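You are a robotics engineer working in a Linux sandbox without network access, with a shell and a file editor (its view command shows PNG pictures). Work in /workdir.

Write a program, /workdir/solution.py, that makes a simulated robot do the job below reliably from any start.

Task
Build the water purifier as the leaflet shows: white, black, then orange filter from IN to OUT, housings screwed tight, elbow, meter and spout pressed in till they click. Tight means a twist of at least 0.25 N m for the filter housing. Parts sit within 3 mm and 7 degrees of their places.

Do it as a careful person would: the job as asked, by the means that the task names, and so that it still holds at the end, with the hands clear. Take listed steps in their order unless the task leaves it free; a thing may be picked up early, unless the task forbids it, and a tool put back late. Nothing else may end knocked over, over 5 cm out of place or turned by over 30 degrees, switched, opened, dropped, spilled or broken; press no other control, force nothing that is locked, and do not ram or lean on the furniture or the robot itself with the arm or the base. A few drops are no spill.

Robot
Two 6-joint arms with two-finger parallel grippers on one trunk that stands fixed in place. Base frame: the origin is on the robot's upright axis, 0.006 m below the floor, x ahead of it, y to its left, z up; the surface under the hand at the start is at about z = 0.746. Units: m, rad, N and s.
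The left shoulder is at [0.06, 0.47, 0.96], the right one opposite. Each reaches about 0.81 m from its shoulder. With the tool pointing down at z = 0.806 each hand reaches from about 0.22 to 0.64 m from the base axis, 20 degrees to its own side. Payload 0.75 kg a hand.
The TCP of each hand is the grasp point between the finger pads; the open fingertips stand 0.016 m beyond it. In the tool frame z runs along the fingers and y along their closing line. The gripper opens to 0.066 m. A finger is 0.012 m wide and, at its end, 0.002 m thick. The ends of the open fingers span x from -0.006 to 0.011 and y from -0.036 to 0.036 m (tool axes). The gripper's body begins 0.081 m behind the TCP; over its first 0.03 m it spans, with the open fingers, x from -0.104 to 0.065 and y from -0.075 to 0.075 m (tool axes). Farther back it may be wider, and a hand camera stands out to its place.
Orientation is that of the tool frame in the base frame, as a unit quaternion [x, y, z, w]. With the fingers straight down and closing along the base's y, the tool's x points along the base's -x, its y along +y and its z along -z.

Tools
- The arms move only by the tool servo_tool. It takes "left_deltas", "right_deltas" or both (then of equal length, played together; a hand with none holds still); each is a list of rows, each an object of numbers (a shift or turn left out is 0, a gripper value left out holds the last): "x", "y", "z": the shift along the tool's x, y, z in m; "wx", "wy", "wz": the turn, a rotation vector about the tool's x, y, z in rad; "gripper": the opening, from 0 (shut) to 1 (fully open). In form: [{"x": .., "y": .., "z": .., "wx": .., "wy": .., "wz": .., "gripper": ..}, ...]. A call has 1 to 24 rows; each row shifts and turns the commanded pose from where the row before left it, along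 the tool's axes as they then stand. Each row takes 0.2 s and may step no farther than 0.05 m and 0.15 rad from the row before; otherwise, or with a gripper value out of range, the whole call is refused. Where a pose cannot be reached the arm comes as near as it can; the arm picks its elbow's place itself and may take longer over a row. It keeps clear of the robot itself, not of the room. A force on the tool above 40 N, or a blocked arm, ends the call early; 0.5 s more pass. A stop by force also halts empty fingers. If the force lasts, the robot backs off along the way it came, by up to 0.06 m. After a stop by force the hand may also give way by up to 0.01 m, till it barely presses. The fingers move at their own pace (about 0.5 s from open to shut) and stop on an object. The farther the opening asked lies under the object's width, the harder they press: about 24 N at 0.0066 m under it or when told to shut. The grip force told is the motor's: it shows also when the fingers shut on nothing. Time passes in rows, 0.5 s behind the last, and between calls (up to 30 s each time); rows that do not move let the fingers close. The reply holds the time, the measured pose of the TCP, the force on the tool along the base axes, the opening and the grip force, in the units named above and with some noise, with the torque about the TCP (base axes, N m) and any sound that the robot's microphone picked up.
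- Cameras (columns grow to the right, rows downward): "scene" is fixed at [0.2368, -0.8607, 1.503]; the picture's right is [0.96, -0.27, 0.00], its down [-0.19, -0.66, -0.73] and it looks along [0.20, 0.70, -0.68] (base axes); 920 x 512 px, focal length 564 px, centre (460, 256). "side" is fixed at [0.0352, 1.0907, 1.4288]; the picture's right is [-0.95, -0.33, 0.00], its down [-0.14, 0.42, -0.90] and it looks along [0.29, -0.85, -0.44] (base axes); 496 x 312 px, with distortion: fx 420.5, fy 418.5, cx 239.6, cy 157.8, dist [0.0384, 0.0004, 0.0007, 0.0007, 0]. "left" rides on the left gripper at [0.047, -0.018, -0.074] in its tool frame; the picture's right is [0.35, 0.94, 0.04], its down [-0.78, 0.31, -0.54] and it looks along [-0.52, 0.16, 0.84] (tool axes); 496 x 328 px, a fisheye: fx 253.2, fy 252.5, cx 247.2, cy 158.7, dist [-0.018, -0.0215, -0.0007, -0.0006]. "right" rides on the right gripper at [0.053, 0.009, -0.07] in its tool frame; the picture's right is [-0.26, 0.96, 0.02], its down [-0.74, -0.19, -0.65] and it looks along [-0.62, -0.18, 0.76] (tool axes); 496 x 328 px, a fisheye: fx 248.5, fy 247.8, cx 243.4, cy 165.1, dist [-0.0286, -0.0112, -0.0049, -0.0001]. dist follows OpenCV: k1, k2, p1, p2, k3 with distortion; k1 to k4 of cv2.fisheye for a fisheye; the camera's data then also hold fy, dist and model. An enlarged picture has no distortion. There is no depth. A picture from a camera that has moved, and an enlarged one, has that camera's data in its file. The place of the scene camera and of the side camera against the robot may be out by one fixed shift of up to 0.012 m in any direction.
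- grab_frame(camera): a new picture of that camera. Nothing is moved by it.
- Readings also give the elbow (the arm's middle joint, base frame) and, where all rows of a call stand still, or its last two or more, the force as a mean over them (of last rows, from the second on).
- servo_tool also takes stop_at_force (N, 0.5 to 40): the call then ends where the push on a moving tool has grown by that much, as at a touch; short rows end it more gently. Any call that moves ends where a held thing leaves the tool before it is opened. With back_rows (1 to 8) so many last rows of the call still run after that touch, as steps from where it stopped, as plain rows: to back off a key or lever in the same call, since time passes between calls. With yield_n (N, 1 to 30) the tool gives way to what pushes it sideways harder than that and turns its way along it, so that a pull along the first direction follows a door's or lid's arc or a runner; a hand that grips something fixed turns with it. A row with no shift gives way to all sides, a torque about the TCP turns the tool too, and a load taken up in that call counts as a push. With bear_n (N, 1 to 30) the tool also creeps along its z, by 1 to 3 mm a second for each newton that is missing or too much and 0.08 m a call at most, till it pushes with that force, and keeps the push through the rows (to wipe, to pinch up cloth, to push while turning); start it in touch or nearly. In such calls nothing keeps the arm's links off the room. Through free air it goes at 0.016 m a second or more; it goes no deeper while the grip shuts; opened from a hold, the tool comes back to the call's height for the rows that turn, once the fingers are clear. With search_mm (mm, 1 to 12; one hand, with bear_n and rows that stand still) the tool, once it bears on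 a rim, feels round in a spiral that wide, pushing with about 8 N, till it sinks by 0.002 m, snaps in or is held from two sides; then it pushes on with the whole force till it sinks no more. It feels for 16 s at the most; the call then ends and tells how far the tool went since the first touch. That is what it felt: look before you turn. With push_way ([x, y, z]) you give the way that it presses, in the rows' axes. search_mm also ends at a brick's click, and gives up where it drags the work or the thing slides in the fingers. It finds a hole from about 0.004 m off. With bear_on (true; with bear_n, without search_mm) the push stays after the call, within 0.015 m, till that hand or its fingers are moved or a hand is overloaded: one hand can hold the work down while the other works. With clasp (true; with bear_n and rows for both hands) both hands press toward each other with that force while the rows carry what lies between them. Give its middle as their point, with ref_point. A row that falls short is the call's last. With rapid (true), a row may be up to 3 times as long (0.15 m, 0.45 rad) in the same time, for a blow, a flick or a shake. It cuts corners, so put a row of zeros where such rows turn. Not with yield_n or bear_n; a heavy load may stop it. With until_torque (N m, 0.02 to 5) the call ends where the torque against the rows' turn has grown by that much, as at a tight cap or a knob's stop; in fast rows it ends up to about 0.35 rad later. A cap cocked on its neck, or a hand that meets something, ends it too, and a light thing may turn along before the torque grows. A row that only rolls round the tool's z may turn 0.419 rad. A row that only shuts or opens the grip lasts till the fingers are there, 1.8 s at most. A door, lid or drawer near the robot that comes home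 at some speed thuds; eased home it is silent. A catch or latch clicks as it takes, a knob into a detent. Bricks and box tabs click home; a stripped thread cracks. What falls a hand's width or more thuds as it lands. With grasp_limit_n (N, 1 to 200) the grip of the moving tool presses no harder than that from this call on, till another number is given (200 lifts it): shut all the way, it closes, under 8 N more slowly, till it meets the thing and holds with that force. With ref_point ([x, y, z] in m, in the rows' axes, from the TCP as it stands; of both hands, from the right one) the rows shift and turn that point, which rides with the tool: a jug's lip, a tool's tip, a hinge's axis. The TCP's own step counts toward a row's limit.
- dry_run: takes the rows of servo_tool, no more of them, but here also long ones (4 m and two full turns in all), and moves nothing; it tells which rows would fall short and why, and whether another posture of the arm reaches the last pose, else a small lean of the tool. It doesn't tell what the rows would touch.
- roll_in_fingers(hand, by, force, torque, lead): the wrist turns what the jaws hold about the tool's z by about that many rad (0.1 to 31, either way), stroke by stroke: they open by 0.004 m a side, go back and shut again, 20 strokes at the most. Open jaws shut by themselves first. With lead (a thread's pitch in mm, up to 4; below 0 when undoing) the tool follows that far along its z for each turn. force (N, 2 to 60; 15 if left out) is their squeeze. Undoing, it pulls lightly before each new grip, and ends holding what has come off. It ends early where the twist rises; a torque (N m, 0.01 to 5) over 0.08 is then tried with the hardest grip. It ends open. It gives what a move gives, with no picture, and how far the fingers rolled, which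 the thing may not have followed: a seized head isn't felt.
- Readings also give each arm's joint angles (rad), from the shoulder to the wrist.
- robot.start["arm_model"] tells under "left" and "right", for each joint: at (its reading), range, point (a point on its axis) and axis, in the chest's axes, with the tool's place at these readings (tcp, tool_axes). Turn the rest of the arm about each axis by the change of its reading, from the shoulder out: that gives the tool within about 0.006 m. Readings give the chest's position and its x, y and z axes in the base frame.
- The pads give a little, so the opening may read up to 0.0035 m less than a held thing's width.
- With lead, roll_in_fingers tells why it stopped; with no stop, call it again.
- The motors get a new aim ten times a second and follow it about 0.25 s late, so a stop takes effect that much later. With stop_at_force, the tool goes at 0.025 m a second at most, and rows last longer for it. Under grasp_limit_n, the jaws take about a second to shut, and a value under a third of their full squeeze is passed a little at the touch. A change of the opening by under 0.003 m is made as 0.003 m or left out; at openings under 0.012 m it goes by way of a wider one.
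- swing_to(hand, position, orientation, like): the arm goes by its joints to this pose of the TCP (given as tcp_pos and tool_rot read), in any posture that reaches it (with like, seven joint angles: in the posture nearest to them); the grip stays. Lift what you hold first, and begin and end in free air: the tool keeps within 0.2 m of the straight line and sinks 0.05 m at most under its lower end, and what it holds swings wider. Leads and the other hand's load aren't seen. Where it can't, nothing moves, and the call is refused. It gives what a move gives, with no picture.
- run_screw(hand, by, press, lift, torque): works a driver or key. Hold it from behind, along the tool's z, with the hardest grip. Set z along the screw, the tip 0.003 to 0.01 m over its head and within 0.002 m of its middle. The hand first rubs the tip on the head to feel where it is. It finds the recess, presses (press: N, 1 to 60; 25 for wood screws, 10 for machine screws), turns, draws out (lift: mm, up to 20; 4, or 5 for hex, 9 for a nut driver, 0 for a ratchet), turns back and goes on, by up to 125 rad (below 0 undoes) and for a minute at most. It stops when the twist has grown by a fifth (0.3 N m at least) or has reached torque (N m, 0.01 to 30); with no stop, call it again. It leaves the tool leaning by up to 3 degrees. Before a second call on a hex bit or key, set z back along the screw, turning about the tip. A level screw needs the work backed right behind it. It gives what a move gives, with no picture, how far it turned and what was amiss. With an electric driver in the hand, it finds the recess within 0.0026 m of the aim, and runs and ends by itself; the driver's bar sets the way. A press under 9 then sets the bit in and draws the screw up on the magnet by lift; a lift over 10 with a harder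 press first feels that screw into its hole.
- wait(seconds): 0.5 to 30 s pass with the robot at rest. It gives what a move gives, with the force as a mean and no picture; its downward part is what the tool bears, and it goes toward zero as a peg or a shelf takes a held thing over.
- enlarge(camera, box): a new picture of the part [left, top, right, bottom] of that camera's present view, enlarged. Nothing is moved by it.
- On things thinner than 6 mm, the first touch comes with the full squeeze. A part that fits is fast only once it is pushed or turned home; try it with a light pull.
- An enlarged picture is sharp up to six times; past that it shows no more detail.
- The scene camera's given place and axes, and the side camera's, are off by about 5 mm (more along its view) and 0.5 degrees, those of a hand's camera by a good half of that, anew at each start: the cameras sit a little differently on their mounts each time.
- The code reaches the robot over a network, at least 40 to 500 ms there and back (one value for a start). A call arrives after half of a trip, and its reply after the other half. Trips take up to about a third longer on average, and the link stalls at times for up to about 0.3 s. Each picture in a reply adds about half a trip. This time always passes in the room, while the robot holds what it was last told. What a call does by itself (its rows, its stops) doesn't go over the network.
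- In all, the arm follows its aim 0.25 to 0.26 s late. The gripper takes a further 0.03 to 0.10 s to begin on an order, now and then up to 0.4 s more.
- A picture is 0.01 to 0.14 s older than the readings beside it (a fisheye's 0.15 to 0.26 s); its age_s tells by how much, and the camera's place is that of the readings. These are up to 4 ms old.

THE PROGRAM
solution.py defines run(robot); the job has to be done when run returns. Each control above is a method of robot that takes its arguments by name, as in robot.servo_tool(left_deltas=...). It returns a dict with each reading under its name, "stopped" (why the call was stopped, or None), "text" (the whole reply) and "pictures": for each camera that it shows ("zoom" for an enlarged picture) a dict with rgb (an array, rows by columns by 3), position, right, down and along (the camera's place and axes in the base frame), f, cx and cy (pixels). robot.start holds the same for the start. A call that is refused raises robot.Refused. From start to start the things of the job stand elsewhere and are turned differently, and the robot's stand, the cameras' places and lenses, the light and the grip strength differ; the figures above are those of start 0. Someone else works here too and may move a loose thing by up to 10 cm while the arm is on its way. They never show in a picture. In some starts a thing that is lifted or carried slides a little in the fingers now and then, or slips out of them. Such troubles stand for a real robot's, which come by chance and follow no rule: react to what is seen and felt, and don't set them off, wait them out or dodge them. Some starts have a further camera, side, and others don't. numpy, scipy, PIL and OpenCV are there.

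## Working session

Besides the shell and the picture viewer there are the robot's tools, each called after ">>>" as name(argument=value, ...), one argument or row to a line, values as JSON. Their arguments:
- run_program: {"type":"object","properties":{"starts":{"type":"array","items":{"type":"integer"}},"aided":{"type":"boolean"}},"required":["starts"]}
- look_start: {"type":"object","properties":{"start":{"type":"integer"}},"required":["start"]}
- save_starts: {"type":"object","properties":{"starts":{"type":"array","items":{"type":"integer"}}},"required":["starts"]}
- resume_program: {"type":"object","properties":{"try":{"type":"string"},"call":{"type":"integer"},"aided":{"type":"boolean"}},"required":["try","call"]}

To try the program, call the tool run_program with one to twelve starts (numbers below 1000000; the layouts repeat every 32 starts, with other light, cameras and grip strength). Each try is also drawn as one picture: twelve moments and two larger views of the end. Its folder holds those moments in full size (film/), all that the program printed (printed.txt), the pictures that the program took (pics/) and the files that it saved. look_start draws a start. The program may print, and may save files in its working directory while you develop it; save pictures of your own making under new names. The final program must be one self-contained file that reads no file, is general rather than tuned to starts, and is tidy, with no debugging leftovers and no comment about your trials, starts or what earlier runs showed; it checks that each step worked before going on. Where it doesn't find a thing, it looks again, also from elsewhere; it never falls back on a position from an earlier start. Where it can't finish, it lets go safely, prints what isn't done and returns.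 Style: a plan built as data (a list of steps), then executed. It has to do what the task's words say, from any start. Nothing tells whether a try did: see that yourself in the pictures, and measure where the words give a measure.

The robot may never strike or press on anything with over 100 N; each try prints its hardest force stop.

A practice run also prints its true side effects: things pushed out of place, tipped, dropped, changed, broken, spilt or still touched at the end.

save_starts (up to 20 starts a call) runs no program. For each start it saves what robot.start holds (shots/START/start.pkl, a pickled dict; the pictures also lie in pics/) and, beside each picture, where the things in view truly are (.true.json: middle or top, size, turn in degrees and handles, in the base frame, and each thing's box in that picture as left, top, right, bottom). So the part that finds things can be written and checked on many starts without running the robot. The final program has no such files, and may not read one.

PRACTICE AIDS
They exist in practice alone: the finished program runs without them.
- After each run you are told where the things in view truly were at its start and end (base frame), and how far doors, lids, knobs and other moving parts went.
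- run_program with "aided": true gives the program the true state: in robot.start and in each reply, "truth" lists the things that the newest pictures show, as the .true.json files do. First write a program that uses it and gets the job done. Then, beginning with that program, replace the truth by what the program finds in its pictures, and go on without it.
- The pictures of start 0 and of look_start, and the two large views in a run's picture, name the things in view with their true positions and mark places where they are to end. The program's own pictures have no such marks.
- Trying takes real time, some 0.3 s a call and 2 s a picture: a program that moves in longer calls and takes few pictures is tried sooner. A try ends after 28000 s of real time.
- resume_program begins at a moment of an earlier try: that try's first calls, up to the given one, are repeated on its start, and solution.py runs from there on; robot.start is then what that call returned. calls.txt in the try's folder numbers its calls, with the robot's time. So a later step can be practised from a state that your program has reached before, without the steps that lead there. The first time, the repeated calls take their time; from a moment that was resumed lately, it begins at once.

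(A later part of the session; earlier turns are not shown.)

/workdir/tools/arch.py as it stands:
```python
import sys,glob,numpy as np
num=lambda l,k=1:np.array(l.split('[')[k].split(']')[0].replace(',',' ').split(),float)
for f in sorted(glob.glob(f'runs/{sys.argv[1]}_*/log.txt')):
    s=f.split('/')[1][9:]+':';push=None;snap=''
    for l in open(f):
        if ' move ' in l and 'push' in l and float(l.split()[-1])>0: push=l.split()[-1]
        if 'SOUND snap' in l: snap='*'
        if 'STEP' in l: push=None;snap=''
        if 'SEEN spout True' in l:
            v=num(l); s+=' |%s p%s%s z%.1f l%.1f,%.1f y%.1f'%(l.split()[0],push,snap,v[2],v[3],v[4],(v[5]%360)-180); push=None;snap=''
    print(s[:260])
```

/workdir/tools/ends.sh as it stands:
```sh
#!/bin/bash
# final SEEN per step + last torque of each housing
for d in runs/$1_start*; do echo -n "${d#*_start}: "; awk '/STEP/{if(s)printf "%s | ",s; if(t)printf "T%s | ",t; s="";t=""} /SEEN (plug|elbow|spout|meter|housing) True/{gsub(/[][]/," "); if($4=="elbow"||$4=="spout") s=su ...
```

>>> run_program(
  starts=[160,167,136,137,139,140,141,142],
)

```text
start 160: the program ran to its end; ended at 1859 s after 1272 calls; force stops 0; side effects: none; picture: runs/047_start160/film.png
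truly, at the start (base frame, m): sealing ring middle [0.335, -0.027, 0.763], turned 99.0 degrees; white filter middle [0.454, -0.326, 0.794], turned 52.0 degrees; filter plug middle [0.516, -0.413, 0.755], turned -53.0 degrees; sealing ring middle [0.346, -0.117, 0.763], turned 97.0 degrees; black filter middle [0.593, -0.472, 0.794], turned -7.0 degrees; filter plug middle [0.675, 0.083, 0.755], turned 20.0 degrees; sealing ring middle [0.356, -0.206, 0.763], turned -64.0 degrees; orange filter middle [0.416, -0.414, 0.794], turned 152.0 degrees; filter plug middle [0.47, -0.499, 0.755], turned 16.0 degrees; inlet strainer middle [0.565, -0.561, 0.755], turned -157.0 degrees; flow restrictor middle [0.316, -0.321, 0.755], turned 160.0 degrees; filter housing middle [0.669, 0.235, 0.776], turned 96.0 degrees; filter housing middle [0.4, 0.363, 0.776], turned -162.0 degrees; filter housing middle [0.514, 0.181, 0.776], turned -75.0 degrees; inlet elbow middle [0.361, 0.259, 0.755], turned 60.0 degrees; pressure meter middle [0.583, 0.075, 0.767], turned -111.0 degrees
truly, at the end (base frame, m): sealing ring middle [0.546, -0.138, 0.779], turned 63.0 degrees; white filter middle [0.543, -0.047, 0.84], turned -69.0 degrees; filter plug middle [0.546, -0.138, 0.888], turned -172.0 degrees; sealing ring middle [0.548, -0.227, 0.779], turned -63.0 degrees; black filter middle [0.546, -0.137, 0.84], turned 145.0 degrees; filter plug middle [0.549, -0.227, 0.888], turned 11.0 degrees; sealing ring middle [0.543, -0.047, 0.779], turned 116.0 degrees; orange filter middle [0.548, -0.227, 0.84], turned 33.0 degrees; flow restrictor middle [0.471, -0.264, 0.785], turned -56.0 degrees; filter housing middle [0.548, -0.227, 0.843], turned 22.0 degrees; filter housing middle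 [0.543, -0.047, 0.843], turned 145.0 degrees; filter housing middle [0.545, -0.137, 0.843], turned -78.0 degrees; inlet elbow middle [0.464, -0.007, 0.823], turned -88.0 degrees; pressure meter middle [0.466, -0.094, 0.799], turned -159.0 degrees; outlet spout middle [0.447, -0.264, 0.855], turned -90.0 degrees
DONE 504:housing is not where it was
calls 1272 pics 303 sim 1859s cpu 97s mem 299MB

start 167: the program ran to its end; ended at 1629 s after 1125 calls; force stops 0; side effects: none; picture: runs/047_start167/film.png
truly, at the start (base frame, m): sealing ring middle [0.329, -0.007, 0.76], turned -72.0 degrees; white filter middle [0.516, -0.571, 0.791], turned 61.0 degrees; filter plug middle [0.536, -0.264, 0.752], turned -168.0 degrees; sealing ring middle [0.327, -0.096, 0.76], turned -92.0 degrees; black filter middle [0.44, -0.246, 0.791], turned -58.0 degrees; filter plug middle [0.313, -0.328, 0.752], turned 52.0 degrees; sealing ring middle [0.326, -0.187, 0.76], turned 89.0 degrees; orange filter middle [0.601, -0.117, 0.791], turned -127.0 degrees; filter plug middle [0.462, -0.321, 0.752], turned -112.0 degrees; inlet strainer middle [0.287, -0.266, 0.752], turned 10.0 degrees; flow restrictor middle [0.372, 0.429, 0.752], turned 30.0 degrees; filter housing middle [0.534, 0.157, 0.773], turned -5.0 degrees; filter housing middle [0.553, 0.25, 0.773], turned -20.0 degrees; filter housing middle [0.438, 0.32, 0.773], turned 59.0 degrees; inlet elbow middle [0.351, 0.109, 0.753], turned -3.0 degrees; pressure meter middle [0.304, 0.371, 0.764], turned 23.0 degrees
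truly, at the end (base frame, m): sealing ring middle [0.494, 0.038, 0.776], turned 30.0 degrees; white filter middle [0.494, 0.038, 0.837], turned -147.0 degrees; filter plug middle [0.496, -0.143, 0.885], turned 12.0 degrees; sealing ring middle [0.496, -0.143, 0.776], turned 159.0 degrees; black filter middle [0.495, -0.052, 0.837], turned -166.0 degrees; filter plug middle [0.494, 0.038, 0.885], turned -116.0 degrees; sealing ring middle [0.495, -0.053, 0.776], turned -81.0 degrees; orange filter middle [0.496, -0.143, 0.837], turned -47.0 degrees; filter plug middle [0.494, -0.051, 0.885], turned 139.0 degrees; inlet strainer middle [0.414, 0.071, 0.782], turned -42.0 degrees; flow restrictor middle [0.418, -0.179, 0.782], turned 9.0 degrees; filter housing middle [0.493, 0.037, 0.84], turned -169.0 degrees; filter housing middle [0.496, -0.143, 0.84], turned -148.0 degrees; filter housing middle [0.495, -0.053, 0.84], turned 107.0 degrees; inlet elbow middle [0.414, 0.078, 0.82], turned -89.0 degrees; pressure meter middle [0.416, -0.009, 0.797], turned 143.0 degrees
DONE 459:housing slid in fingers
calls 1125 pics 283 sim 1629s cpu 101s mem 292MB

start 136: the program ran to its end; ended at 2080 s after 1162 calls; force stops 0; side effects: none; picture: runs/047_start136/film.png
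truly, at the start (base frame, m): sealing ring middle [0.328, -0.089, 0.76], turned -91.0 degrees; white filter middle [0.386, -0.556, 0.791], turned -137.0 degrees; filter plug middle [0.554, -0.184, 0.752], turned -3.0 degrees; sealing ring middle [0.321, -0.178, 0.76], turned -95.0 degrees; black filter middle [0.32, -0.452, 0.791], turned -173.0 degrees; filter plug middle [0.344, 0.049, 0.752], turned -35.0 degrees; sealing ring middle [0.312, -0.27, 0.76], turned 90.0 degrees; orange filter middle [0.597, -0.056, 0.791], turned 62.0 degrees; filter plug middle [0.556, -0.239, 0.752], turned 9.0 degrees; inlet strainer middle [0.621, -0.553, 0.752], turned -70.0 degrees; flow restrictor middle [0.548, -0.309, 0.752], turned -139.0 degrees; filter housing middle [0.581, 0.054, 0.773], turned 91.0 degrees; filter housing middle [0.457, 0.209, 0.773], turned 6.0 degrees; filter housing middle [0.624, 0.201, 0.773], turned 39.0 degrees; inlet elbow middle [0.317, 0.272, 0.753], turned 176.0 degrees; pressure meter middle [0.608, 0.315, 0.764], turned 110.0 degrees
truly, at the end (base frame, m): sealing ring middle [0.493, -0.022, 0.776], turned -38.0 degrees; white filter middle [0.493, -0.021, 0.837], turned 61.0 degrees; filter plug middle [0.483, -0.201, 0.886], turned -105.0 degrees; sealing ring middle [0.488, -0.111, 0.776], turned -176.0 degrees; black filter middle [0.488, -0.111, 0.837], turned -98.0 degrees; filter plug middle [0.493, -0.021, 0.886], turned -99.0 degrees; sealing ring middle [0.482, -0.201, 0.776], turned -42.0 degrees; orange filter middle [0.483, -0.201, 0.837], turned 70.0 degrees; filter plug middle [0.488, -0.112, 0.885], turned 5.0 degrees; filter housing middle [0.483, -0.201, 0.84], turned -55.0 degrees; filter housing middle [0.488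, -0.111, 0.84], turned 158.0 degrees; filter housing middle [0.493, -0.021, 0.84], turned 78.0 degrees; inlet elbow middle [0.418, 0.025, 0.82], turned -93.0 degrees; pressure meter middle [0.413, -0.062, 0.796], turned 136.0 degrees; outlet spout middle [0.38, -0.229, 0.852], turned -95.0 degrees
DONE 
calls 1162 pics 287 sim 2079s cpu 112s mem 288MB

start 137: the program ran to its end; ended at 2454 s after 1429 calls; force stops 0; side effects: none; picture: runs/047_start137/film.png
truly, at the start (base frame, m): sealing ring middle [0.39, 0.195, 0.75], turned 98.0 degrees; white filter middle [0.423, -0.157, 0.781], turned -172.0 degrees; filter plug middle [0.69, -0.205, 0.742], turned -8.0 degrees; sealing ring middle [0.403, 0.106, 0.75], turned 98.0 degrees; black filter middle [0.542, -0.132, 0.781], turned -157.0 degrees; filter plug middle [0.346, -0.078, 0.742], turned -20.0 degrees; sealing ring middle [0.416, 0.017, 0.75], turned 95.0 degrees; orange filter middle [0.437, -0.242, 0.781], turned 125.0 degrees; filter plug middle [0.584, -0.225, 0.742], turned 8.0 degrees; inlet strainer middle [0.557, -0.249, 0.743], turned -40.0 degrees; flow restrictor middle [0.662, 0.406, 0.743], turned -31.0 degrees; filter housing middle [0.661, -0.054, 0.764], turned 88.0 degrees; filter housing middle [0.706, 0.193, 0.764], turned 79.0 degrees; filter housing middle [0.789, 0.455, 0.764], turned -52.0 degrees; inlet elbow middle [0.622, 0.517, 0.744], turned 149.0 degrees; pressure meter middle [0.552, 0.348, 0.755], turned 151.0 degrees
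truly, at the end (base frame, m): sealing ring middle [0.573, 0.112, 0.766], turned 80.0 degrees; white filter middle [0.581, 0.201, 0.828], turned -97.0 degrees; filter plug middle [0.564, 0.021, 0.876], turned 36.0 degrees; sealing ring middle [0.581, 0.201, 0.766], turned 3.0 degrees; black filter middle [0.573, 0.112, 0.828], turned -51.0 degrees; filter plug middle [0.58, 0.201, 0.876], turned -7.0 degrees; sealing ring middle [0.564, 0.022, 0.766], turned 32.0 degrees; orange filter middle [0.564, 0.022, 0.828], turned -150.0 degrees; filter plug middle [0.572, 0.112, 0.876], turned 44.0 degrees; inlet strainer middle [0.507, 0.244, 0.773], turned 106.0 degrees; flow restrictor middle [0.483, -0.005, 0.773], turned -44.0 degrees; filter housing middle [0.581, 0.202, 0.83], turned -175.0 degrees; filter housing middle [0.564, 0.022, 0.83], turned -137.0 degrees; filter housing middle [0.573, 0.112, 0.83], turned -146.0 degrees; inlet elbow middle [0.507, 0.251, 0.811], turned -95.0 degrees; pressure meter middle [0.499, 0.164, 0.787], turned -84.0 degrees
DONE 874:something held right arm up
calls 1429 pics 302 sim 2453s cpu 102s mem 235MB

start 139: the program ran to its end; ended at 1649 s after 1100 calls; force stops 0; side effects: none; picture: runs/047_start139/film.png
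truly, at the start (base frame, m): sealing ring middle [0.286, -0.14, 0.763], turned 84.0 degrees; white filter middle [0.569, -0.164, 0.794], turned -24.0 degrees; filter plug middle [0.606, -0.211, 0.755], turned 159.0 degrees; sealing ring middle [0.284, -0.23, 0.763], turned -72.0 degrees; black filter middle [0.588, -0.332, 0.794], turned -48.0 degrees; filter plug middle [0.467, -0.467, 0.755], turned -86.0 degrees; sealing ring middle [0.282, -0.32, 0.763], turned 93.0 degrees; orange filter middle [0.271, -0.505, 0.794], turned -152.0 degrees; filter plug middle [0.324, -0.389, 0.755], turned 140.0 degrees; inlet strainer middle [0.396, -0.531, 0.756], turned -25.0 degrees; flow restrictor middle [0.353, -0.348, 0.756], turned 71.0 degrees; filter housing middle [0.473, 0.064, 0.777], turned 44.0 degrees; filter housing middle [0.328, 0.325, 0.777], turned 87.0 degrees; filter housing middle [0.644, 0.063, 0.777], turned -30.0 degrees; inlet elbow middle [0.434, 0.184, 0.757], turned 118.0 degrees; pressure meter middle [0.652, 0.266, 0.768], turned -106.0 degrees
truly, at the end (base frame, m): sealing ring middle [0.492, -0.181, 0.779], turned -166.0 degrees; white filter middle [0.494, -0.093, 0.841], turned -16.0 degrees; sealing ring middle [0.494, -0.092, 0.779], turned -134.0 degrees; black filter middle [0.491, -0.182, 0.841], turned -120.0 degrees; filter plug middle [0.494, -0.093, 0.889], turned 102.0 degrees; sealing ring middle [0.488, -0.272, 0.779], turned -168.0 degrees; orange filter middle [0.488, -0.272, 0.841], turned -144.0 degrees; filter plug middle [0.492, -0.182, 0.889], turned 178.0 degrees; flow restrictor middle [0.409, -0.304, 0.786], turned -121.0 degrees; filter housing middle [0.491, -0.182, 0.843], turned 158.0 degrees; filter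 housing middle [0.495, -0.092, 0.843], turned 98.0 degrees; filter housing middle [0.488, -0.272, 0.843], turned 7.0 degrees; inlet elbow middle [0.418, -0.047, 0.824], turned -92.0 degrees; pressure meter middle [0.415, -0.134, 0.8], turned -117.0 degrees; outlet spout middle [0.385, -0.304, 0.856], turned -90.0 degrees
DONE 
calls 1100 pics 283 sim 1648s cpu 94s mem 286MB

start 140: the program ran to its end; ended at 2104 s after 1244 calls; force stops 0; side effects: none; picture: runs/047_start140/film.png
truly, at the start (base frame, m): sealing ring middle [0.338, -0.015, 0.766], turned -101.0 degrees; white filter middle [0.36, -0.443, 0.797], turned -94.0 degrees; filter plug middle [0.418, 0.289, 0.758], turned -72.0 degrees; sealing ring middle [0.324, -0.101, 0.766], turned -99.0 degrees; black filter middle [0.34, -0.364, 0.797], turned -5.0 degrees; filter plug middle [0.616, -0.177, 0.758], turned 133.0 degrees; sealing ring middle [0.306, -0.192, 0.766], turned 98.0 degrees; orange filter middle [0.616, -0.33, 0.797], turned -100.0 degrees; filter plug middle [0.534, -0.515, 0.758], turned 177.0 degrees; inlet strainer middle [0.495, -0.455, 0.758], turned 137.0 degrees; flow restrictor middle [0.267, -0.318, 0.758], turned -134.0 degrees; filter housing middle [0.612, 0.085, 0.779], turned 97.0 degrees; filter housing middle [0.299, 0.267, 0.779], turned -94.0 degrees; filter housing middle [0.529, 0.378, 0.779], turned 43.0 degrees; inlet elbow middle [0.358, 0.341, 0.759], turned -134.0 degrees; pressure meter middle [0.327, 0.081, 0.77], turned 107.0 degrees
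truly, at the end (base frame, m): sealing ring middle [0.51, -0.03, 0.782], turned -69.0 degrees; white filter middle [0.51, -0.029, 0.843], turned 144.0 degrees; filter plug middle [0.501, -0.209, 0.891], turned 144.0 degrees; sealing ring middle [0.505, -0.12, 0.782], turned -24.0 degrees; black filter middle [0.505, -0.119, 0.843], turned 149.0 degrees; filter plug middle [0.505, -0.12, 0.891], turned 59.0 degrees; sealing ring middle [0.501, -0.209, 0.782], turned 145.0 degrees; orange filter middle [0.501, -0.209, 0.843], turned -106.0 degrees; filter plug middle [0.509, -0.03, 0.891], turned 3.0 degrees; inlet strainer middle [0.434, 0.009, 0.788], turned -95.0 degrees; flow restrictor middle [0.421, -0.24, 0.788], turned 63.0 degrees; filter housing middle [0.501, -0.209, 0.846], turned -77.0 degrees; filter housing middle [0.51, -0.029, 0.846], turned 156.0 degrees; filter housing middle [0.505, -0.119, 0.846], turned 149.0 degrees; inlet elbow middle [0.434, 0.017, 0.826], turned -93.0 degrees; pressure meter middle [0.43, -0.07, 0.802], turned 63.0 degrees
DONE 256:something held right arm up|876:something held right arm up
calls 1244 pics 294 sim 2103s cpu 142s mem 271MB

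start 141: the program ran to its end; ended at 1666 s after 1202 calls; force stops 0; side effects: none; picture: runs/047_start141/film.png
truly, at the start (base frame, m): sealing ring middle [0.338, 0.031, 0.757], turned -91.0 degrees; white filter middle [0.579, -0.346, 0.788], turned 134.0 degrees; filter plug middle [0.309, -0.32, 0.749], turned -80.0 degrees; sealing ring middle [0.334, -0.059, 0.757], turned 88.0 degrees; black filter middle [0.532, -0.429, 0.788], turned -44.0 degrees; filter plug middle [0.496, -0.501, 0.749], turned 72.0 degrees; sealing ring middle [0.331, -0.155, 0.757], turned 68.0 degrees; orange filter middle [0.564, -0.125, 0.788], turned 36.0 degrees; filter plug middle [0.469, 0.237, 0.749], turned 69.0 degrees; inlet strainer middle [0.38, -0.33, 0.75], turned 66.0 degrees; flow restrictor middle [0.391, -0.212, 0.75], turned 172.0 degrees; filter housing middle [0.581, -0.013, 0.77], turned -94.0 degrees; filter housing middle [0.576, 0.207, 0.77], turned -99.0 degrees; filter housing middle [0.452, 0.364, 0.77], turned 69.0 degrees; inlet elbow middle [0.448, 0.148, 0.75], turned -88.0 degrees; pressure meter middle [0.615, 0.323, 0.762], turned -8.0 degrees
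truly, at the end (base frame, m): sealing ring middle [0.501, -0.147, 0.773], turned 161.0 degrees; white filter middle [0.498, 0.033, 0.834], turned -94.0 degrees; filter plug middle [0.499, -0.058, 0.882], turned 111.0 degrees; sealing ring middle [0.499, 0.033, 0.773], turned 120.0 degrees; black filter middle [0.5, -0.057, 0.834], turned 146.0 degrees; filter plug middle [0.498, 0.033, 0.882], turned -167.0 degrees; sealing ring middle [0.5, -0.056, 0.773], turned -92.0 degrees; orange filter middle [0.503, -0.146, 0.834], turned 47.0 degrees; filter plug middle [0.503, -0.146, 0.882], turned 141.0 degrees; inlet strainer middle [0.419, 0.067, 0.78], turned -79.0 degrees; flow restrictor middle [0.424, -0.183, 0.78], turned 152.0 degrees; filter housing middle [0.502, -0.147, 0.837], turned -118.0 degrees; filter housing middle [0.498, 0.033, 0.837], turned 102.0 degrees; filter housing middle [0.5, -0.057, 0.837], turned 153.0 degrees; inlet elbow middle [0.42, 0.074, 0.817], turned -88.0 degrees; pressure meter middle [0.421, -0.013, 0.794], turned 12.0 degrees
DONE 324:plug is not where it was
calls 1202 pics 308 sim 1666s cpu 119s mem 295MB

start 142: the program ran to its end; ended at 1656 s after 1164 calls; force stops 0; side effects: none; picture: runs/047_start142/film.png
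truly, at the start (base frame, m): sealing ring middle [0.371, 0.017, 0.757], turned 91.0 degrees; white filter middle [0.521, -0.288, 0.788], turned 20.0 degrees; filter plug middle [0.597, 0.156, 0.749], turned 140.0 degrees; sealing ring middle [0.372, -0.073, 0.757], turned 91.0 degrees; black filter middle [0.428, -0.336, 0.788], turned 105.0 degrees; filter plug middle [0.42, -0.467, 0.749], turned 90.0 degrees; sealing ring middle [0.373, -0.163, 0.757], turned 91.0 degrees; orange filter middle [0.568, -0.446, 0.788], turned -40.0 degrees; filter plug middle [0.732, -0.366, 0.749], turned 34.0 degrees; inlet strainer middle [0.569, -0.313, 0.749], turned -82.0 degrees; flow restrictor middle [0.479, -0.396, 0.749], turned 101.0 degrees; filter housing middle [0.558, 0.094, 0.77], turned -6.0 degrees; filter housing middle [0.46, 0.432, 0.77], turned 179.0 degrees; filter housing middle [0.587, 0.282, 0.77], turned -122.0 degrees; inlet elbow middle [0.502, 0.285, 0.75], turned -27.0 degrees; pressure meter middle [0.47, 0.164, 0.761], turned 134.0 degrees
truly, at the end (base frame, m): sealing ring middle [0.535, -0.004, 0.773], turned 30.0 degrees; white filter middle [0.536, -0.004, 0.834], turned 86.0 degrees; filter plug middle [0.517, -0.184, 0.882], turned -154.0 degrees; sealing ring middle [0.526, -0.094, 0.773], turned 93.0 degrees; black filter middle [0.527, -0.094, 0.834], turned -130.0 degrees; filter plug middle [0.536, -0.004, 0.882], turned -26.0 degrees; sealing ring middle [0.518, -0.183, 0.773], turned 154.0 degrees; orange filter middle [0.517, -0.184, 0.834], turned 136.0 degrees; flow restrictor middle [0.436, -0.211, 0.779], turned -103.0 degrees; filter housing middle [0.535, -0.005, 0.837], turned 164.0 degrees; filter housing middle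 [0.526, -0.094, 0.837], turned 140.0 degrees; filter housing middle [0.517, -0.184, 0.837], turned -156.0 degrees; inlet elbow middle [0.462, 0.045, 0.817], turned -96.0 degrees; pressure meter middle [0.453, -0.042, 0.794], turned -130.0 degrees; outlet spout middle [0.413, -0.208, 0.849], turned -97.0 degrees
DONE 
calls 1164 pics 290 sim 1656s cpu 86s mem 281MB
```

```bash
cd /workdir; python tools/arch.py 047; tools/ends.sh 047; cat tools/log.sh; tools/log.sh 047_start137 862 880 all | cut -c1-220; echo; tools/log.sh 047_start140 245 262 all | cut -c1-220; echo; tools/log.sh 047_start140 866 882 all | cut -c1-220
```

```text
136: |1123 pNone z21.2 l-2.6,-0.7 y1.9 |1159 p6.5* z21.0 l0.0,-0.4 y-1.6
137: |1374 pNone z20.6 l-1.7,0.0 y0.4 |1426 p20.0* z20.5 l-0.2,0.3 y-0.5
139: |1060 pNone z20.9 l-3.0,-0.2 y2.3 |1097 p11.5* z20.9 l0.2,-0.2 y1.7
140: |1112 pNone z3.5 l-1.4,-2.4 y61.7 |1160 pNone z22.7 l-3.7,0.2 y-2.0 |1240 p13.0* z20.6 l0.0,-0.4 y-1.4
141: |1158 pNone z22.6 l-2.9,-0.9 y3.1 |1199 p21.5* z21.0 l0.2,-0.3 y0.0
142: |1121 pNone z23.1 l-2.5,-0.4 y-1.2 |1161 p12.0* z21.0 l-0.0,-0.2 y-1.4
160: |1236 pNone z23.0 l-2.7,-0.6 y-1.2 |1269 p2.0* z20.9 l0.0,0.1 y-1.0
167: |1088 pNone z22.5 l-3.3,-1.0 y2.8 |1121 p5.5* z21.2 l0.1,-0.3 y-0.5
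136: p103.4 | p103.2 | p103.9 | h5. | T0.79 | h4.9 | T0.86 | h5. | T0.63 | el 21.1 y90.1 | m2.8 | sp 21. y178.4 | 
137: p103.2 | p102.8 | p102.8 | h5.2 | T0.67 | h5. | T1.15 | h5.3 | T1.15 | el 21.1 y90.3 | m2.9 | sp 20.5 y179.5 | 
139: p102.7 | p102.7 | p102.6 | h5. | T1.04 | h5. | T0.81 | h4.9 | T0.8 | el 21.1 y90.5 | m2.7 | sp 20.9 y-178.3 | 
140: p102.6 | p102.6 | p102.7 | h4.9 | T0.63 | h4.9 | T0.74 | h5. | T1.17 | el 21.1 y89.7 | sp 22.7 y178. | m2.8 | sp 20.6 y178.6 | 
141: p102.7 | p102.7 | p102.9 | h5. | T0.58 | h5. | T0.82 | h5.1 | T0.52 | el 21.2 y90.7 | m2.9 | sp 21. y180. | 
142: p102.7 | p103.5 | p102.6 | h4.9 | T0.59 | h5.1 | T0.88 | h5. | T0.93 | el 21.1 y90. | m2.8 | sp 21. y178.6 | 
160: p102.7 | p102.9 | p102.6 | h4.9 | T0.87 | h4.9 | T0.79 | h5. | T1.02 | el 20.9 y90.9 | m2.8 | sp 20.9 y179. | 
167: p102.8 | p103. | p102.7 | h5. | T0.69 | h5.1 | T1.06 | h5. | T0.98 | el 20.9 y90.2 | m2.8 | sp 21.2 y179.5 | 
#!/bin/bash
# log.sh run lo hi [all]: log lines without moves and good manifold fits
if [ -n "$4" ]; then pat='XXXX'; else pat='  move|see .* manifold True'; fi
awk -v a=$2 -v b=$3 '$1>=a && $1<=b {$2=""; print}' /workdir/runs/$1/log.txt | sed 's/ move/  move/' | grep -Ev "$pat" | tr -s ' ' | cut -c1-150
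862 move right 2 err [ 0.7 -2.5 -0.5 0.3 0.1 -0. ] F [1.8 0.6 4.6] T [-0.02, 0.18, 0.21] op 66.0
863 see right housing True e0.92 c0.67 s1.00 [-0.1 0. -0.4 0.1 -0. -0. ]
864 move right 2 err [ 0.3 -0.9 0.1 0.2 0.3 0.1] F [-5.7 -3.7 4.6] T [0.01, 0.14, 0.17] op 66.0
865 move right 1 err [ 0.6 -0.4 0.3 0.2 0.3 0.1] F [-6.8 -3.6 3.3] T [0.01, 0.12, 0.19] op 66.0
866 move right 1 err [-0.1 -0.5 0.3 0.2 -0.1 -0. ] F [2.4 0.1 4. ] T [0.01, 0.13, 0.19] op 66.0
867 CLOSED housing op 57.6 of 58.6 [ 0.3 0.1 -0.5 0.1 -0.2 -0. ]
868 move right 1 err [-1.4 0.6 0.9 0.2 0. 0.4] F [ 8.2 5.4 -9.3] T [0.01, 0.07, -0.09] op 57.6 push 0
869 move right 1 err [ 0.1 -0.2 1.1 0.1 -0.2 0.3] F [-2.1 0.3 -8.4] T [-0.05, -0.17, -0.16] op 57.6 push 0
870 move right 1 err [ 0.3 0.1 0.4 0.2 -0. 0.1] F [ 0.4 0.2 -7.8] T [-0.04, -0.16, -0.16] op 57.6
871 see right housing True e0.84 c0.74 s1.00 [-0.8 0.2 0.2 -0. -0.4 0.2]
871 INHAND housing [ 0. 0.1 0.1 -0.3 -0.1 0. ]
871 LEG housing 2.1 0.0s right held tilt 31>60 w59 from [ 389.7 -125.5 799. ] to [ 0. -90. 11.] yaw -10 True
874 TROUBLE something held the right arm up
874 FAILMOVE right 30 [-1.6 -0.3 29.2 0.2 -0.4 0. ] dq [ 2.6 -9.1 -75.7 45.9 55. -73.7] q [0.93, 0.82, 0.77, -0.83, 0.8, -2.11] F [-12.6, -17.0, -5.3]
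874 LEG housing 2.2 0.0s right held tilt 60>60 w59 from [568.6 24.9 994.3] to [ 0. -90. 11.] yaw 50 True
877 move right 61 err [-2.5 0.7 1.4 0.2 -0.1 0.2] F [-16.4 -11.6 -2.4] T [-0.18, 0.06, 0.14] op 57.6
878 move right 1 err [ 1.2 -1. -2.3 -0.1 0.6 -0.2] F [-12.4 -7.4 -0.5] T [-0.07, -0.14, -0.03] op 57.6
878 at [ 0.7 -90.7 129.6 0.6 0.2 49.8]
879 see right manifold True e0.84 c0.53 s0.18 [-0.6 -1.4 0. -0. -0. 0.2]
880 see scene manifold True e0.80 c0.92 s0.37 [ 0.1 0.2 -0.1 -0.1 -0. 0. ]

245 move right 1 err [ 1. 0.6 0.5 0. -0.1 0.2] F [ 8.6 7.8 -0.7] T [-0.08, 0.21, -0.04] op 36.5 push 0
245 at [ 1. 0.7 16. -0.1 -0. 160.2]
247 move right 1 err [ 0.8 0. -1.1 -0.3 0.1 0.2] F [ 6.5 5. -3.4] T [-0.04, 0.19, -0.07] op 51.7 push 0
248 move right 1 err [ 0.5 -0.2 -2.1 -0.3 0. -0. ] F [-0.3 -0.7 -6.4] T [0.16, -0.25, 0.06] op 51.7 push 0
249 move right 3 err [-0.3 1.1 -2.8 -0.4 0.2 0. ] F [ 0.9 1. -6.2] T [0.17, -0.28, 0.04] op 51.7 push 0
250 see right manifold True e0.82 c0.97 s0.46 [ 0.2 0.3 -0.5 -0.1 0.1 0.1]
250 see right black filter True e0.68 c0.89 s0.93 [-0.6 0.4 0.1 -0.4 -0.1 -0.1]
251 see scene manifold True e0.86 c0.94 s0.30 [-0.1 0. -0.5 -0. -0. -0. ]
251 see scene black filter True e0.82 c0.80 s0.84 [ 0.7 -0.7 0.3 0.6 0.2 -0.2]
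252 see side manifold True e0.92 c0.40 s0.50 [ 0. 0.1 0.2 0. -0. -0. ]
252 see side black filter True e0.96 c0.88 s0.88 [ 0.2 0.4 1.6 0.1 0. -0.1]
252 SEEN black filter True [ 0.2 0.5 16.3 0.1 -0.2 160.2]
252 STEP 10 set the orange filter on its spigot
252 LEG orange filter 2.0 0.1s right tilt 10>10 w38 from [ 607.2 -337.3 796.6] to [ 0. -90. 16.] yaw -150 True
256 TROUBLE something held the right arm up
256 FAILMOVE right 47 [ 0.1 4.9 0.9 -1.1 -0.7 5.8] dq [ 11. 3.2 -9.2 -7.6 4.4 -90.5] q [0.2, 0.68, 1.1, 0.09, 1.21, 2.62] F [-12.4, -3.0, -0.7]
256 LEG orange filter 2.0 0.1s right tilt 10>10 w38 from [ 607.2 -337.3 796.6] to [ 0. -90. 16.] yaw -140 True
259 move right 26 err [ 0.3 -0.2 0.6 -0.2 -0.1 0.1] F [-11.2 -4. -1.6] T [0.09, -0.13, -0.02] op 51.7
260 see right orange filter True e0.83 c0.89 s1.00 [-0.5 -0.7 -1.2 0.2 -0.1 -0.1]
261 move right 3 err [-0.7 -0.4 0.4 -0.2 -0.1 -0.3] F [ 2.9 -0.3 4. ] T [-0.14, 0.28, 0.07] op 51.7
262 see right orange filter True e0.81 c0.89 s1.00 [ 0. -0. 0. 0.1 -0. -0.1]

866 move right 1 err [-0.2 -0.2 -1.9 -0.2 0.4 -0.1] F [2.5 0.8 3.7] T [-0.01, 0.32, -0.11] op 25.8
867 move right 1 err [-0.5 -0.7 -1.4 -0.1 0. -0. ] F [2.2 0.7 4.1] T [-0.13, 0.27, 0.01] op 25.8
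868 CLOSED strainer op 11.0 of 12.0 [-0.5 0.2 1.6 -0. -0.1 0. ]
869 move right 1 err [-0.6 0.4 -1.6 0.1 0.3 0.1] F [ 1. 0.8 -7.6] T [0.01, -0.15, 0.01] op 11.0 push 0
870 move right 1 err [ 0.3 -0. -1.3 0.1 -0.2 0. ] F [ 1.8 0.4 -6.1] T [0.07, -0.31, 0.03] op 11.0 push 0
871 move right 2 err [-0.7 -0.1 -1.2 0. -0. 0.1] F [-0.1 0.2 -6.7] T [0.0, -0.31, 0.05] op 11.0
872 see right strainer True e0.99 c0.97 s0.68 [-0.2 -0.5 -0.6 0.1 -0.4 -0.6]
872 INHAND strainer [-0.4 -0.2 0.3 -0.4 0.1 -0. ]
872 LEG strainer 2.6 0.0s right held tilt 15>15 w12 from [ 483.3 -462.8 792. ] to [-78. 125. 31.] yaw 170 True
874 move right 39 err [ -0.1 -1.9 -17.6 -0.8 1.2 -0.1] F [13.1 19.3 -3.3] T [-0.2, 0.25, -0.04] op 11.0
876 TROUBLE something held the right arm up
876 FAILMOVE right 1 [ 1.1 -0.2 5.5 1.2 0.3 -0.1] dq [ -7.3 -15.1 10.8 18.6 -10.2 -9. ] q [0.95, 0.84, 0.95, -0.14, 1.11, 0.54] F [-10.3, -13.9, -0.3]
876 LEG strainer 2.9 0.0s right held tilt 15>15 w12 from [431.7 4.1 844.5] to [-78. 125. 31.] yaw 140 True
877 move right 8 err [ 1.1 2.6 17.2 1.5 -0.7 0.3] F [-12.9 -18.6 -1.4] T [0.29, -0.1, 0.08] op 11.0
878 move right 2 err [-0.5 0.1 1.1 0.4 0. -0.1] F [2.8 2.6 3.8] T [-0.17, 0.21, -0.07] op 11.0
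878 at [-78.5 125.3 51.1 0. -0.4 139.9]
879 see right manifold True e0.70 c0.44 s0.32 [ 0.2 -0.8 -0.2 0.2 -0.1 0. ]
880 see side manifold True e0.98 c0.79 s0.11 [ 0.1 0. -0. 0. -0. -0. ]
880 see side strainer True e0.83 c0.70 s0.39 [ 0.5 -2.2 0.5 2.2 0. -0.1]
881 see right manifold True e0.77 c0.41 s0.28 [ 0.1 -0.3 0. 0. 0. 0. ]
881 see right strainer True e1.00 c0.96 s0.70 [-0.5 -1.6 -0.4 0.1 -0.9 -1. ]
881 INHAND strainer [-0.8 -0.3 -1.1 0.7 -1.6 0.1]
882 move right 1 err [-0. -0.1 -0.9 0. -0.1 -0. ] F [-11.7 -17.7 -1.5] T [0.22, -0.23, 0.09] op 11.0
882 at [-78. 124.9 45. -0.1 -0. 140. ]
```

```bash
cd /workdir && cat src/f_arm.py src/i_move.py
```

```text
# -------------------------------------------------------------------------------------------------------- arms

FULL_OPENING = 66 * MM
SLACK = spreads(0.4, 0.15)
FRICTION = np.array([2, 12.5, 8, 2.5, 4, 2.5]) * 1e-3
STIFFNESS = np.array([200.0, 285, 270, 75, 56, 9])
JITTER = spreads(0.6, 0.16)
ROW_KEYS = ("x", "y", "z", "wx", "wy", "wz")
# Balls that cover the gripper's body: x, y, z and radius in the tool's frame, in mm.
BODY = np.array([(x, y, -97, 18) for x in (-19, 19) for y in (-30, 0, 30)]
                + [(x, y, -96, 17) for x in (-10, 10) for y in (-60, 60)]
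                + [(0, 0, -130, 32), (0, 0, -165, 32), (0, 0, -200, 38), (-42, 0, -122, 18)]
                + [(x, y, z, 17) for x, z in ((-66, -108), (-88, -98), (-78, -126), (-97, -114)) for y in (-9, 9)])


def sag(side, q):
    """By how much the motors' aims must lie off a posture to bear the arm's weight."""
    tool, axes, points = links(side, q)
    middle = tool[..., None, :3, 3] - 0.1 * tool[..., None, :3, 2]
    lags = (axes * cross(middle - points, Z)).sum(-1) * (0, 0.026, 0.024, 0.11, 0.06, 0)
    lags[..., 1] += 0.04 * (axes[..., 1, :] * cross(points[..., 2, :] - points[..., 1, :], Z)).sum(-1)
    return lags


def finger_balls(opening):
    """Balls that cover both fingers: mere points on the blades, larger ones behind."""
    balls = [(-9, 17, -60, 13), (9, 17, -60, 13)]
    for back in (0, 4, 9, 15, 22, 31, 40, 48, 56):
        near, far, thick = 8.45 + 0.2 * back, -1.55 - 0.365 * back, 1.4 + 0.45 * back
        balls += [(x, y, 16.3 - back, 0) for x, share in ((near, 1), ((near + far) / 2, 0.8), (far, 0.6))
                  for y in (0.1 * back, share * thick)]
    balls = np.array(balls) * MM + (0, opening / 2, 0, 0)
    return np.vstack([balls, balls * (1, -1, 1, 1)])


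def arm_shape(side, q):
    """The bulk of an arm without its fingers, in the base frame."""
    shape, (tool, _, points) = Shape(), links(side, q)
    shape.rod(points[1] / MM - 200 * Z, points[1] / MM, 60)
    for a, b in zip(points[1:4], [*points[2:4], apply(tool, -0.1 * Z)]):
        shape.rod(a / MM, b / MM, 36)
    for box in (((-30, 30), (-75, 75), (-112, -81)), ((-105, -30), (-24, 24), (-135, -88)),
                ((-20, 20), (-55, 55), (-81, -40)), ((20, 68), (-22, 22), (-95, -68))):
        shape.hull(apply(tool, np.array(list(itertools.product(*box))) * MM) / MM)
    return shape


@functools.cache
def stand_shape():
    """The robot's platform and the feet of its arms, in the base frame."""
    shape = Shape()
    shape.hull(list(itertools.product((-300, 190), (-620, 620), (700, 850))))
    for shoulder in SHOULDERS.values():
        shape.rod(shoulder / MM - 200 * Z, shoulder / MM + 40 * Z, 85)
    return shape


def step_size(a, b):
    """The size of the steps between frames, in rows at full pace."""
    cosine = ((a[..., :3, :3] * b[..., :3, :3]).sum((-1, -2)) - 1) / 2
    return np.maximum(np.linalg.norm(a[..., :3, 3] - b[..., :3, 3], axis=-1) / 0.048,
                      np.arccos(np.clip(cosine, -1, 1)) / 0.145)


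class Drive:
    """Learns how far an arm's joints trail their aims, and aims so that they arrive."""

    def __init__(self, side, q):
        self.side = side
        self.command = tool_at(side, q + sag(side, q))
        self.bias, self.friction, self.way = np.zeros(6), FRICTION.copy(), np.zeros(6)
        self.covariance = np.diag(np.square(np.r_[np.full(6, 3e-3), 0.25 * FRICTION, np.zeros(6)]))
        self.lose_command(q)

    def lose_command(self, q):
        """The commanded pose is known only roughly, as at the start or after a stop."""
        self.command, self.way = tool_at(self.side, q + sag(self.side, q)), np.zeros(6)
        self.doubt_command(spreads(6, 1))

    def doubt_command(self, doubt):
        to_origin = lever(-self.command[:3, 3])
        self.covariance[12:, 12:] += to_origin @ doubt @ to_origin.T

    def rows(self, q, path, force):
        """The rows that take the joints from q through the postures, while the tool pushes with that force."""
        rows = []
        for before, goal in zip([q] + list(path), path):
            self.way = np.where(np.abs(goal - before) > 0.7e-3, np.sign(goal - before), self.way)
            aim = goal + sag(self.side, goal) + self.bias + self.friction * self.way
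            target = tool_at(self.side, aim + force @ joint_rates(self.side, goal)[:3] / STIFFNESS)
            twist, count = twist_between(self.command, target), int(step_size(self.command, target)) + 1
            for _ in range(count):
                local = both(self.command[:3, :3].T) @ twist / count
                rows.append(dict(zip(ROW_KEYS, local.round(6).tolist())))
                self.command = nudged(self.command, twist / count)
        return rows

    def learn(self, before, q):
        """Takes in where the joints came to rest after a move, unless something must have held the tool up."""
        travel = min(0.03 + np.abs(q - before).sum(), 1)
        self.covariance[:6, :6] += np.diag(np.square(1e-3 * np.array([1, 3, 2.5, 2, 2, 1.5]))) * travel
        rates = joint_rates(self.side, q)
        miss = twist_between(tool_at(self.side, q + sag(self.side, q) + self.bias + self.friction * self.way),
                             self.command)
        slopes = np.c_[rates, rates * self.way, -lever(self.command[:3, 3])]
        noise = JITTER + rates @ np.diag(np.square(self.friction * (1.12 - np.abs(self.way)))) @ rates.T
        spread = slopes @ self.covariance @ slopes.T + noise
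        excess = np.abs(miss[:3]) - 4 * np.sqrt(np.diag(spread)[:3])
        if excess.max() > 0.01 or (miss[2] < 0 and excess[2] > 2.5 * MM):
            self.doubt_command(spreads(norm(miss[:3]) / MM, norm(miss[3:]) / DEG))
            return False
        gain = np.linalg.solve(spread, slopes @ self.covariance).T
        step = gain @ miss
        self.covariance -= gain @ slopes @ self.covariance
        self.bias += step[:6]
        self.friction = np.clip(self.friction + step[6:12], 0.3 * FRICTION, 2.5 * FRICTION)
        self.command = nudged(self.command, step[12:], np.zeros(3))
        return True


class Arm:
    """One arm. Its postures are the true joint angles, as far as they are known. Its work is the part that it last
    went for, its way out the opening and the shift that free its fingers; it shuns the frames of the hand at which
    something went wrong, and is jarred once its load has struck something or missed its place."""

    def __init__(self, estimate, side, start):
        self.side, self.work, self.load, self.opening = side, None, None, FULL_OPENING
        self.way_out, self.shunned, self.tries_with_load, self.jarred = None, [], 0, False
        self.joints = Joints(estimate, side)
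        self.wrist = Frame(estimate, self.joints, pose(), SLACK)
        self.hand = Frame(estimate, self.wrist, pose(), spreads(0.5, 0.2))
        tool = self.tool_in(start)
        self.joints.read = posture(side, tool)
        self.mount = inverse(tool) @ picture_pose(start["pictures"][side])
        self.camera = Frame(estimate, self.wrist, self.mount, spreads(3.5, 0.4))
        self.drive = Drive(side, self.joints.read)
        lens = self.mount[:3, 3] - 0.009 * self.mount[:3, 2]
        self.body = np.vstack([BODY * MM, np.r_[lens, 0.016], np.r_[lens * (0.65, 1, 1.15), 0.012]])

    @property
    def q(self):
        return self.joints.angles

    def tool_in(self, reply):
        return pose(reply[f"{self.side}_tcp_pos"], Rotation.from_quat(reply[f"{self.side}_tool_rot"]).as_matrix())

    def read(self, tool):
        """Takes in a reading of the tool's pose; what was learnt of the arm's slack holds only nearby."""
        q = posture(self.side, tool)
        kept = np.exp(-np.abs(q - self.joints.read).sum() / 0.8)
        self.joints.read = q
        self.wrist.local = nudged(pose(), kept * twist_between(pose(), self.wrist.local))
        self.wrist.fade(kept)
        self.wrist.loosen((1 - kept ** 2) * SLACK)

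    def posture(self, hand):
        return posture(self.side, hand @ inverse(self.wrist.local @ self.hand.local))

    def balls(self, q, opening, load=None):
        """The middles of balls that cover the forearm, the gripper and points of a load, and their radii."""
        tool, _, points = links(self.side, q)
        local = np.vstack([finger_balls(opening), self.body] + ([] if load is None else [np.c_[load, 0 * load[:, 0]]]))
        middles = local[:, :3] @ np.swapaxes(tool[..., :3, :3], -1, -2) + tool[..., None, :3, 3]
        shares = np.linspace(0.15, 1, 6)[:, None]
        forearm = points[..., None, 3, :] * (1 - shares) + points[..., None, 2, :] * shares
        return np.concatenate([middles, forearm], -2), np.r_[local[:, 3], np.full(len(shares), 0.036)]

    def screens(self, own_view):
        """The shapes with which the arm hides things, and their poses."""
        fingers = (fingers_shape(round(self.opening / MM)), self.hand.pose)
        return [fingers] if own_view else [fingers, (arm_shape(self.side, self.q), pose())]

# ------------------------------------------------------------------------------------------------------ moving

def trimmed(trim, aside, most):
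    """A sideways correction of the aim, once the hand is found so far aside of its line."""
    return np.clip(trim - unit(aside) * max(norm(aside) - MM, 0), -most, most)


class Mover:
    """Moves the arms, one at a time."""

    def __init__(self, robot):
        self.robot, self.cell, self.random = robot, Cell(robot), np.random.default_rng(0)
        self.parkings = {side: parking(self.cell, arm) for side, arm in self.cell.arms.items()}

    def servo(self, arm, rows, **options):
        """Plays the rows up to their end or a stop; gives the last reply."""
        for first in range(0, len(rows), 24):
            held_at = arm.opening
            reply = self.robot.servo_tool(**{f"{arm.side}_deltas": rows[first:first + 24]}, **options)
            self.cell.read(reply)
            if reply["stopped"]:
                arm.drive.lose_command(arm.joints.read)
            if arm.work and any(sound in str(reply.get("heard")) for sound in ("snap", "click")):
                arm.work.clicked = True
            if arm.load and (arm.opening < 0.3 * held_at or "left the tool" in (reply["stopped"] or "")):
                thing, arm.load, arm.way_out = arm.load, None, (0, BACKING * Z)
                thing.lose()
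                raise Trouble(f"the {thing.name} slipped out of the fingers")
            if reply["stopped"]:
                break
        return reply

    def follow(self, arm, path, push=None, side_force=0, **options):
        """Takes the arm through the postures: in touch and pushing down that hard, or else in free air, where it goes
        back a little along its way if it is held up."""
        before = arm.joints.read
        path = np.clip(path, LOWEST - 0.08, HIGHEST + 0.08) - arm.joints.offsets
        reply = self.servo(arm, arm.drive.rows(before, path, side_force - (push or 0) * Z) + [{}], **options)
        if push is None and (reply["stopped"] or not arm.drive.learn(before, arm.joints.read)):
            arm.jarred = True
            passed = np.vstack([before, path[:np.abs(path - arm.joints.read).sum(1).argmin()]])
            self.servo(arm, arm.drive.rows(arm.joints.read, passed[:-3:-1], np.zeros(3)) + [{}])
            raise Trouble(f"something held the {arm.side} arm up")
        return reply

    def glide(self, arm, hand, push=None, side_force=0):
        """Takes the hand to that frame while its load's foot, or else the hand itself, goes straight."""
        guide = arm.load.local if arm.load else pose()
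        path = straight(arm, arm.hand.pose @ guide, hand @ guide, inverse(guide))
        if path is None:
            raise Trouble(f"the {arm.side} arm cannot go straight there")
        return self.follow(arm, path, push, side_force)

    def set_opening(self, arm, opening):
        self.servo(arm, [{"gripper": float(np.clip(opening / FULL_OPENING, 0, 1))}])

    def draw(self, arm, start, way, length, step, hardest):
        """Takes the hand out of a tight place, step by step along a line from the start. Where it catches, it eases
        off, is steered back to the line and pulls harder. Gives the start as it had to be aimed at."""
        trim, pull, gone = np.zeros(3), 0, 0
        while gone < length:
            self.glide(arm, shifted(start, (gone + step) * way + trim), -pull)
            moved = (arm.hand.pose - start)[:3, 3]
            before, gone = gone, moved @ way
            trim = trimmed(trim, moved - gone * way, 5 * MM)
            if gone - before < step / 5:
                self.glide(arm, shifted(start, (gone - MM) * way + trim), 0)
                if pull >= hardest:
                    raise Trouble(f"the {arm.side} hand is caught")
                pull += 6
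        return shifted(start, trim)

    def open_to(self, arm, opening):
        """Opens the fingers at least so wide, and tells whether they got there; they give way to what they meet."""
        if arm.opening < opening - 3 * MM:
            self.set_opening(arm, opening)
            if arm.opening < opening - 2 * MM:
                self.set_opening(arm, arm.opening - MM)
                return False
        return True

    def back_off(self, arm):
        """Opens the fingers, unless they carry something, and takes them away from what they were at."""
        if arm.way_out and not arm.load:
            (opening, shift), arm.way_out, start = arm.way_out, None, arm.hand.pose
            self.open_to(arm, opening)
            self.glide(arm, shifted(self.draw(arm, start, unit(shift), 0.018, 0.013, 24), shift), 0)

    def park(self, *arms):
        for arm in arms:
            if np.abs(arm.q - self.parkings[arm.side]).max() > 0.25:
                self.follow(arm, route(self.cell, arm, self.parkings[arm.side], 0.9))

    def park_both(self):
        self.park(*self.cell.arms.values())

    def travel(self, arm, goal):
        self.park(*(other for other in self.cell.arms.values() if other is not arm))
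        self.follow(arm, route(self.cell, arm, goal, 0.7 if arm.load else 0.9))


# ----------------------------------------------------------------------------------------------------- finding

class Finder(Mover):
    """Finds the things, and finds them again."""

    def survey(self):
        """Finds the manifold, aligns the fixed cameras by it, and looks through them for all else."""
        cell = self.cell
        if not (cell.manifold.parent or self.locate(cell.manifold)):
            raise Trouble("the manifold was not found")
        self.park_both()
        cell.watch(cell.manifold, cell.fixed_cameras)
        for name in cell.fixed_cameras:
            if len(cell.known) < len(cell.things):
                cell.survey(name, cell.panorama(name))

    def calibrate(self, side):
        """Learns the errors of an arm and of its camera from views of the manifold and of the fingers."""
        cell, arm, good = self.cell, self.cell.arms[side], 0
        point = apply(cell.manifold.pose, np.array([-0.03, 0.04 if side == "left" else -0.04, 0]))
        for i, goal in enumerate(viewpoints(cell, arm, point, 7)):
            self.set_opening(arm, FULL_OPENING if i % 2 == 0 else 40 * MM)
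            self.travel(arm, goal)
            view = cell.panorama(side)
            if i < 4:
                cell.see_fingers(view, arm)
            good += bool(cell.see(view, cell.manifold))
            if good > 3:
                cell.survey(side, view)
        if good < 4:
            raise Trouble(f"the {side} hand's camera did not see the manifold often enough")

    def stations(self, point, count, across=None):
        """Brings the nearer hand's camera to places from which it faces the point; gives its name at each."""
        arm = self.cell.arms[min(HANDS, key=lambda side: norm(SHOULDERS[side] - point))]
        for goal in viewpoints(self.cell, arm, point, count, across):
            self.set_opening(arm, FULL_OPENING)
            self.travel(arm, goal)
            yield arm.side

    def close_views(self, spot, radius, count):
        """Views of the table round the spot through a hand's camera, each with the region to search."""
        point = np.r_[spot[:2], self.cell.table.pose[2, 3]]
        for name in self.stations(point, count):
            yield name, self.cell.photo(name, point, radius + 0.05), (point, radius)

    def views(self, last_seen):
        """Views that may show a missing thing, the likeliest first; no two rounds of the table are quite alike."""
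        if last_seen is not None:
            yield from self.close_views(last_seen, 0.14, 2)
        self.park_both()
        for name in self.cell.fixed_cameras:
            yield name, self.cell.panorama(name), None
        for y, x in itertools.product((0.1, 0.4, -0.15, -0.5), (0.38, 0.65)):
            yield from self.close_views(self.random.uniform(-0.04, 0.04, 2) + (x, y), 0.24, 1)

    def see_in_port(self, thing, local):
        """Tells whether a bent fitting is seen near that pose on the manifold. One view may mistake its turn, so it is
        looked at from five sides, and the median of what they tell is taken."""
        cell, twists = self.cell, []
        thing.set(cell.manifold, local, PORT_DOUBT)
        self.park_both()
        stations = self.stations(thing.middle, 5 - len(cell.fixed_cameras), thing.pose[:3, 1])
        for name in itertools.chain(cell.fixed_cameras, stations):
            if any(cell.watch(thing, [name], [cell.manifold], 0.08)):
                twists.append(twist_between(local, thing.local))
            thing.set(cell.manifold, local, PORT_DOUBT)
        if len(twists) > 1:
            thing.set(cell.manifold, nudged(local, np.median(twists, axis=0)), spreads(0.4, np.array([0.5, 0.5, 0.8])))
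        return len(twists) > 1

    def see_at(self, thing, base, local):
        """Tells whether the thing is seen near that pose on the base; if not, it counts as lost."""
        cell = self.cell
        thing.set(base, local, rest_doubt(thing.kind, local, 3, 4) if base is cell.table else SEAT_DOUBT)
        near = [side for side in HANDS if norm(cell.cameras[side].pose[:3, 3] - thing.middle) < 0.45]
        if base is cell.table:
            seen = any(cell.watch(thing, near)) or any(cell.watch(thing, cell.fixed_cameras))
        elif thing.kind.round:
            seen = any(cell.watch(thing, near + cell.fixed_cameras, [base], max(0.05, thing.shape.bounds[1] + 0.02)))
        else:
            seen = self.see_in_port(thing, local)
        if not seen:
            thing.lose()
        return seen

    def locate(self, thing, guess=None):
        """Looks for a lost thing at the guess (a base and a pose on it) and in every way that it may rest."""
        cell = self.cell
        for name, view, near in self.views(thing.last_seen):
            if guess:
                self.see_at(thing, *guess)
            if not thing.parent and thing.name in FITTINGS:
                if not cell.holder.parent:
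                    cell.search(name, view, [cell.holder], (-Z,), near)
                cell.search_sockets(name, view, thing)
            if not thing.parent:
                cell.search(name, view, [thing], thing.kind.downs, near, (0, MANIFOLD_HEIGHT))
            if thing.parent:
                return True
        thing.blanks.clear()
        return False

    def find_the_rest(self):
        """Looks from elsewhere for the parts that the first views did not show."""
        cell, views = self.cell, self.views(None)
        while cell.missing and (found := next(views, None)):
            cell.survey(*found[:2], any_face=True)
        cell.mark_ground()
```

```bash
cd /workdir && ls runs/047_start137; grep -nE '^ *87[1-4]\b' runs/047_start137/calls.txt | cut -c1-400; grep -nE '^ *(25[3-6]|87[3-7])\b' runs/047_start140/calls.txt | cut -c1-300
```

```text
calls.txt
film
film.png
fit
log.txt
moves.pkl
pics
printed.txt
snap
solution.py
state
871:871 1462.7 s enlarge
872:872 1469.8 s servo_tool
873:873 1472.1 s servo_tool
874:874 1473.6 s servo_tool
253:253 376.4 s servo_tool
254:254 382.1 s servo_tool
255:255 387.7 s servo_tool
256:256 389.1 s servo_tool
873:873 1468.4 s servo_tool
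874:874 1472.4 s servo_tool
875:875 1473.7 s servo_tool
876:876 1474.9 s servo_tool
877:877 1477.5 s servo_tool
```

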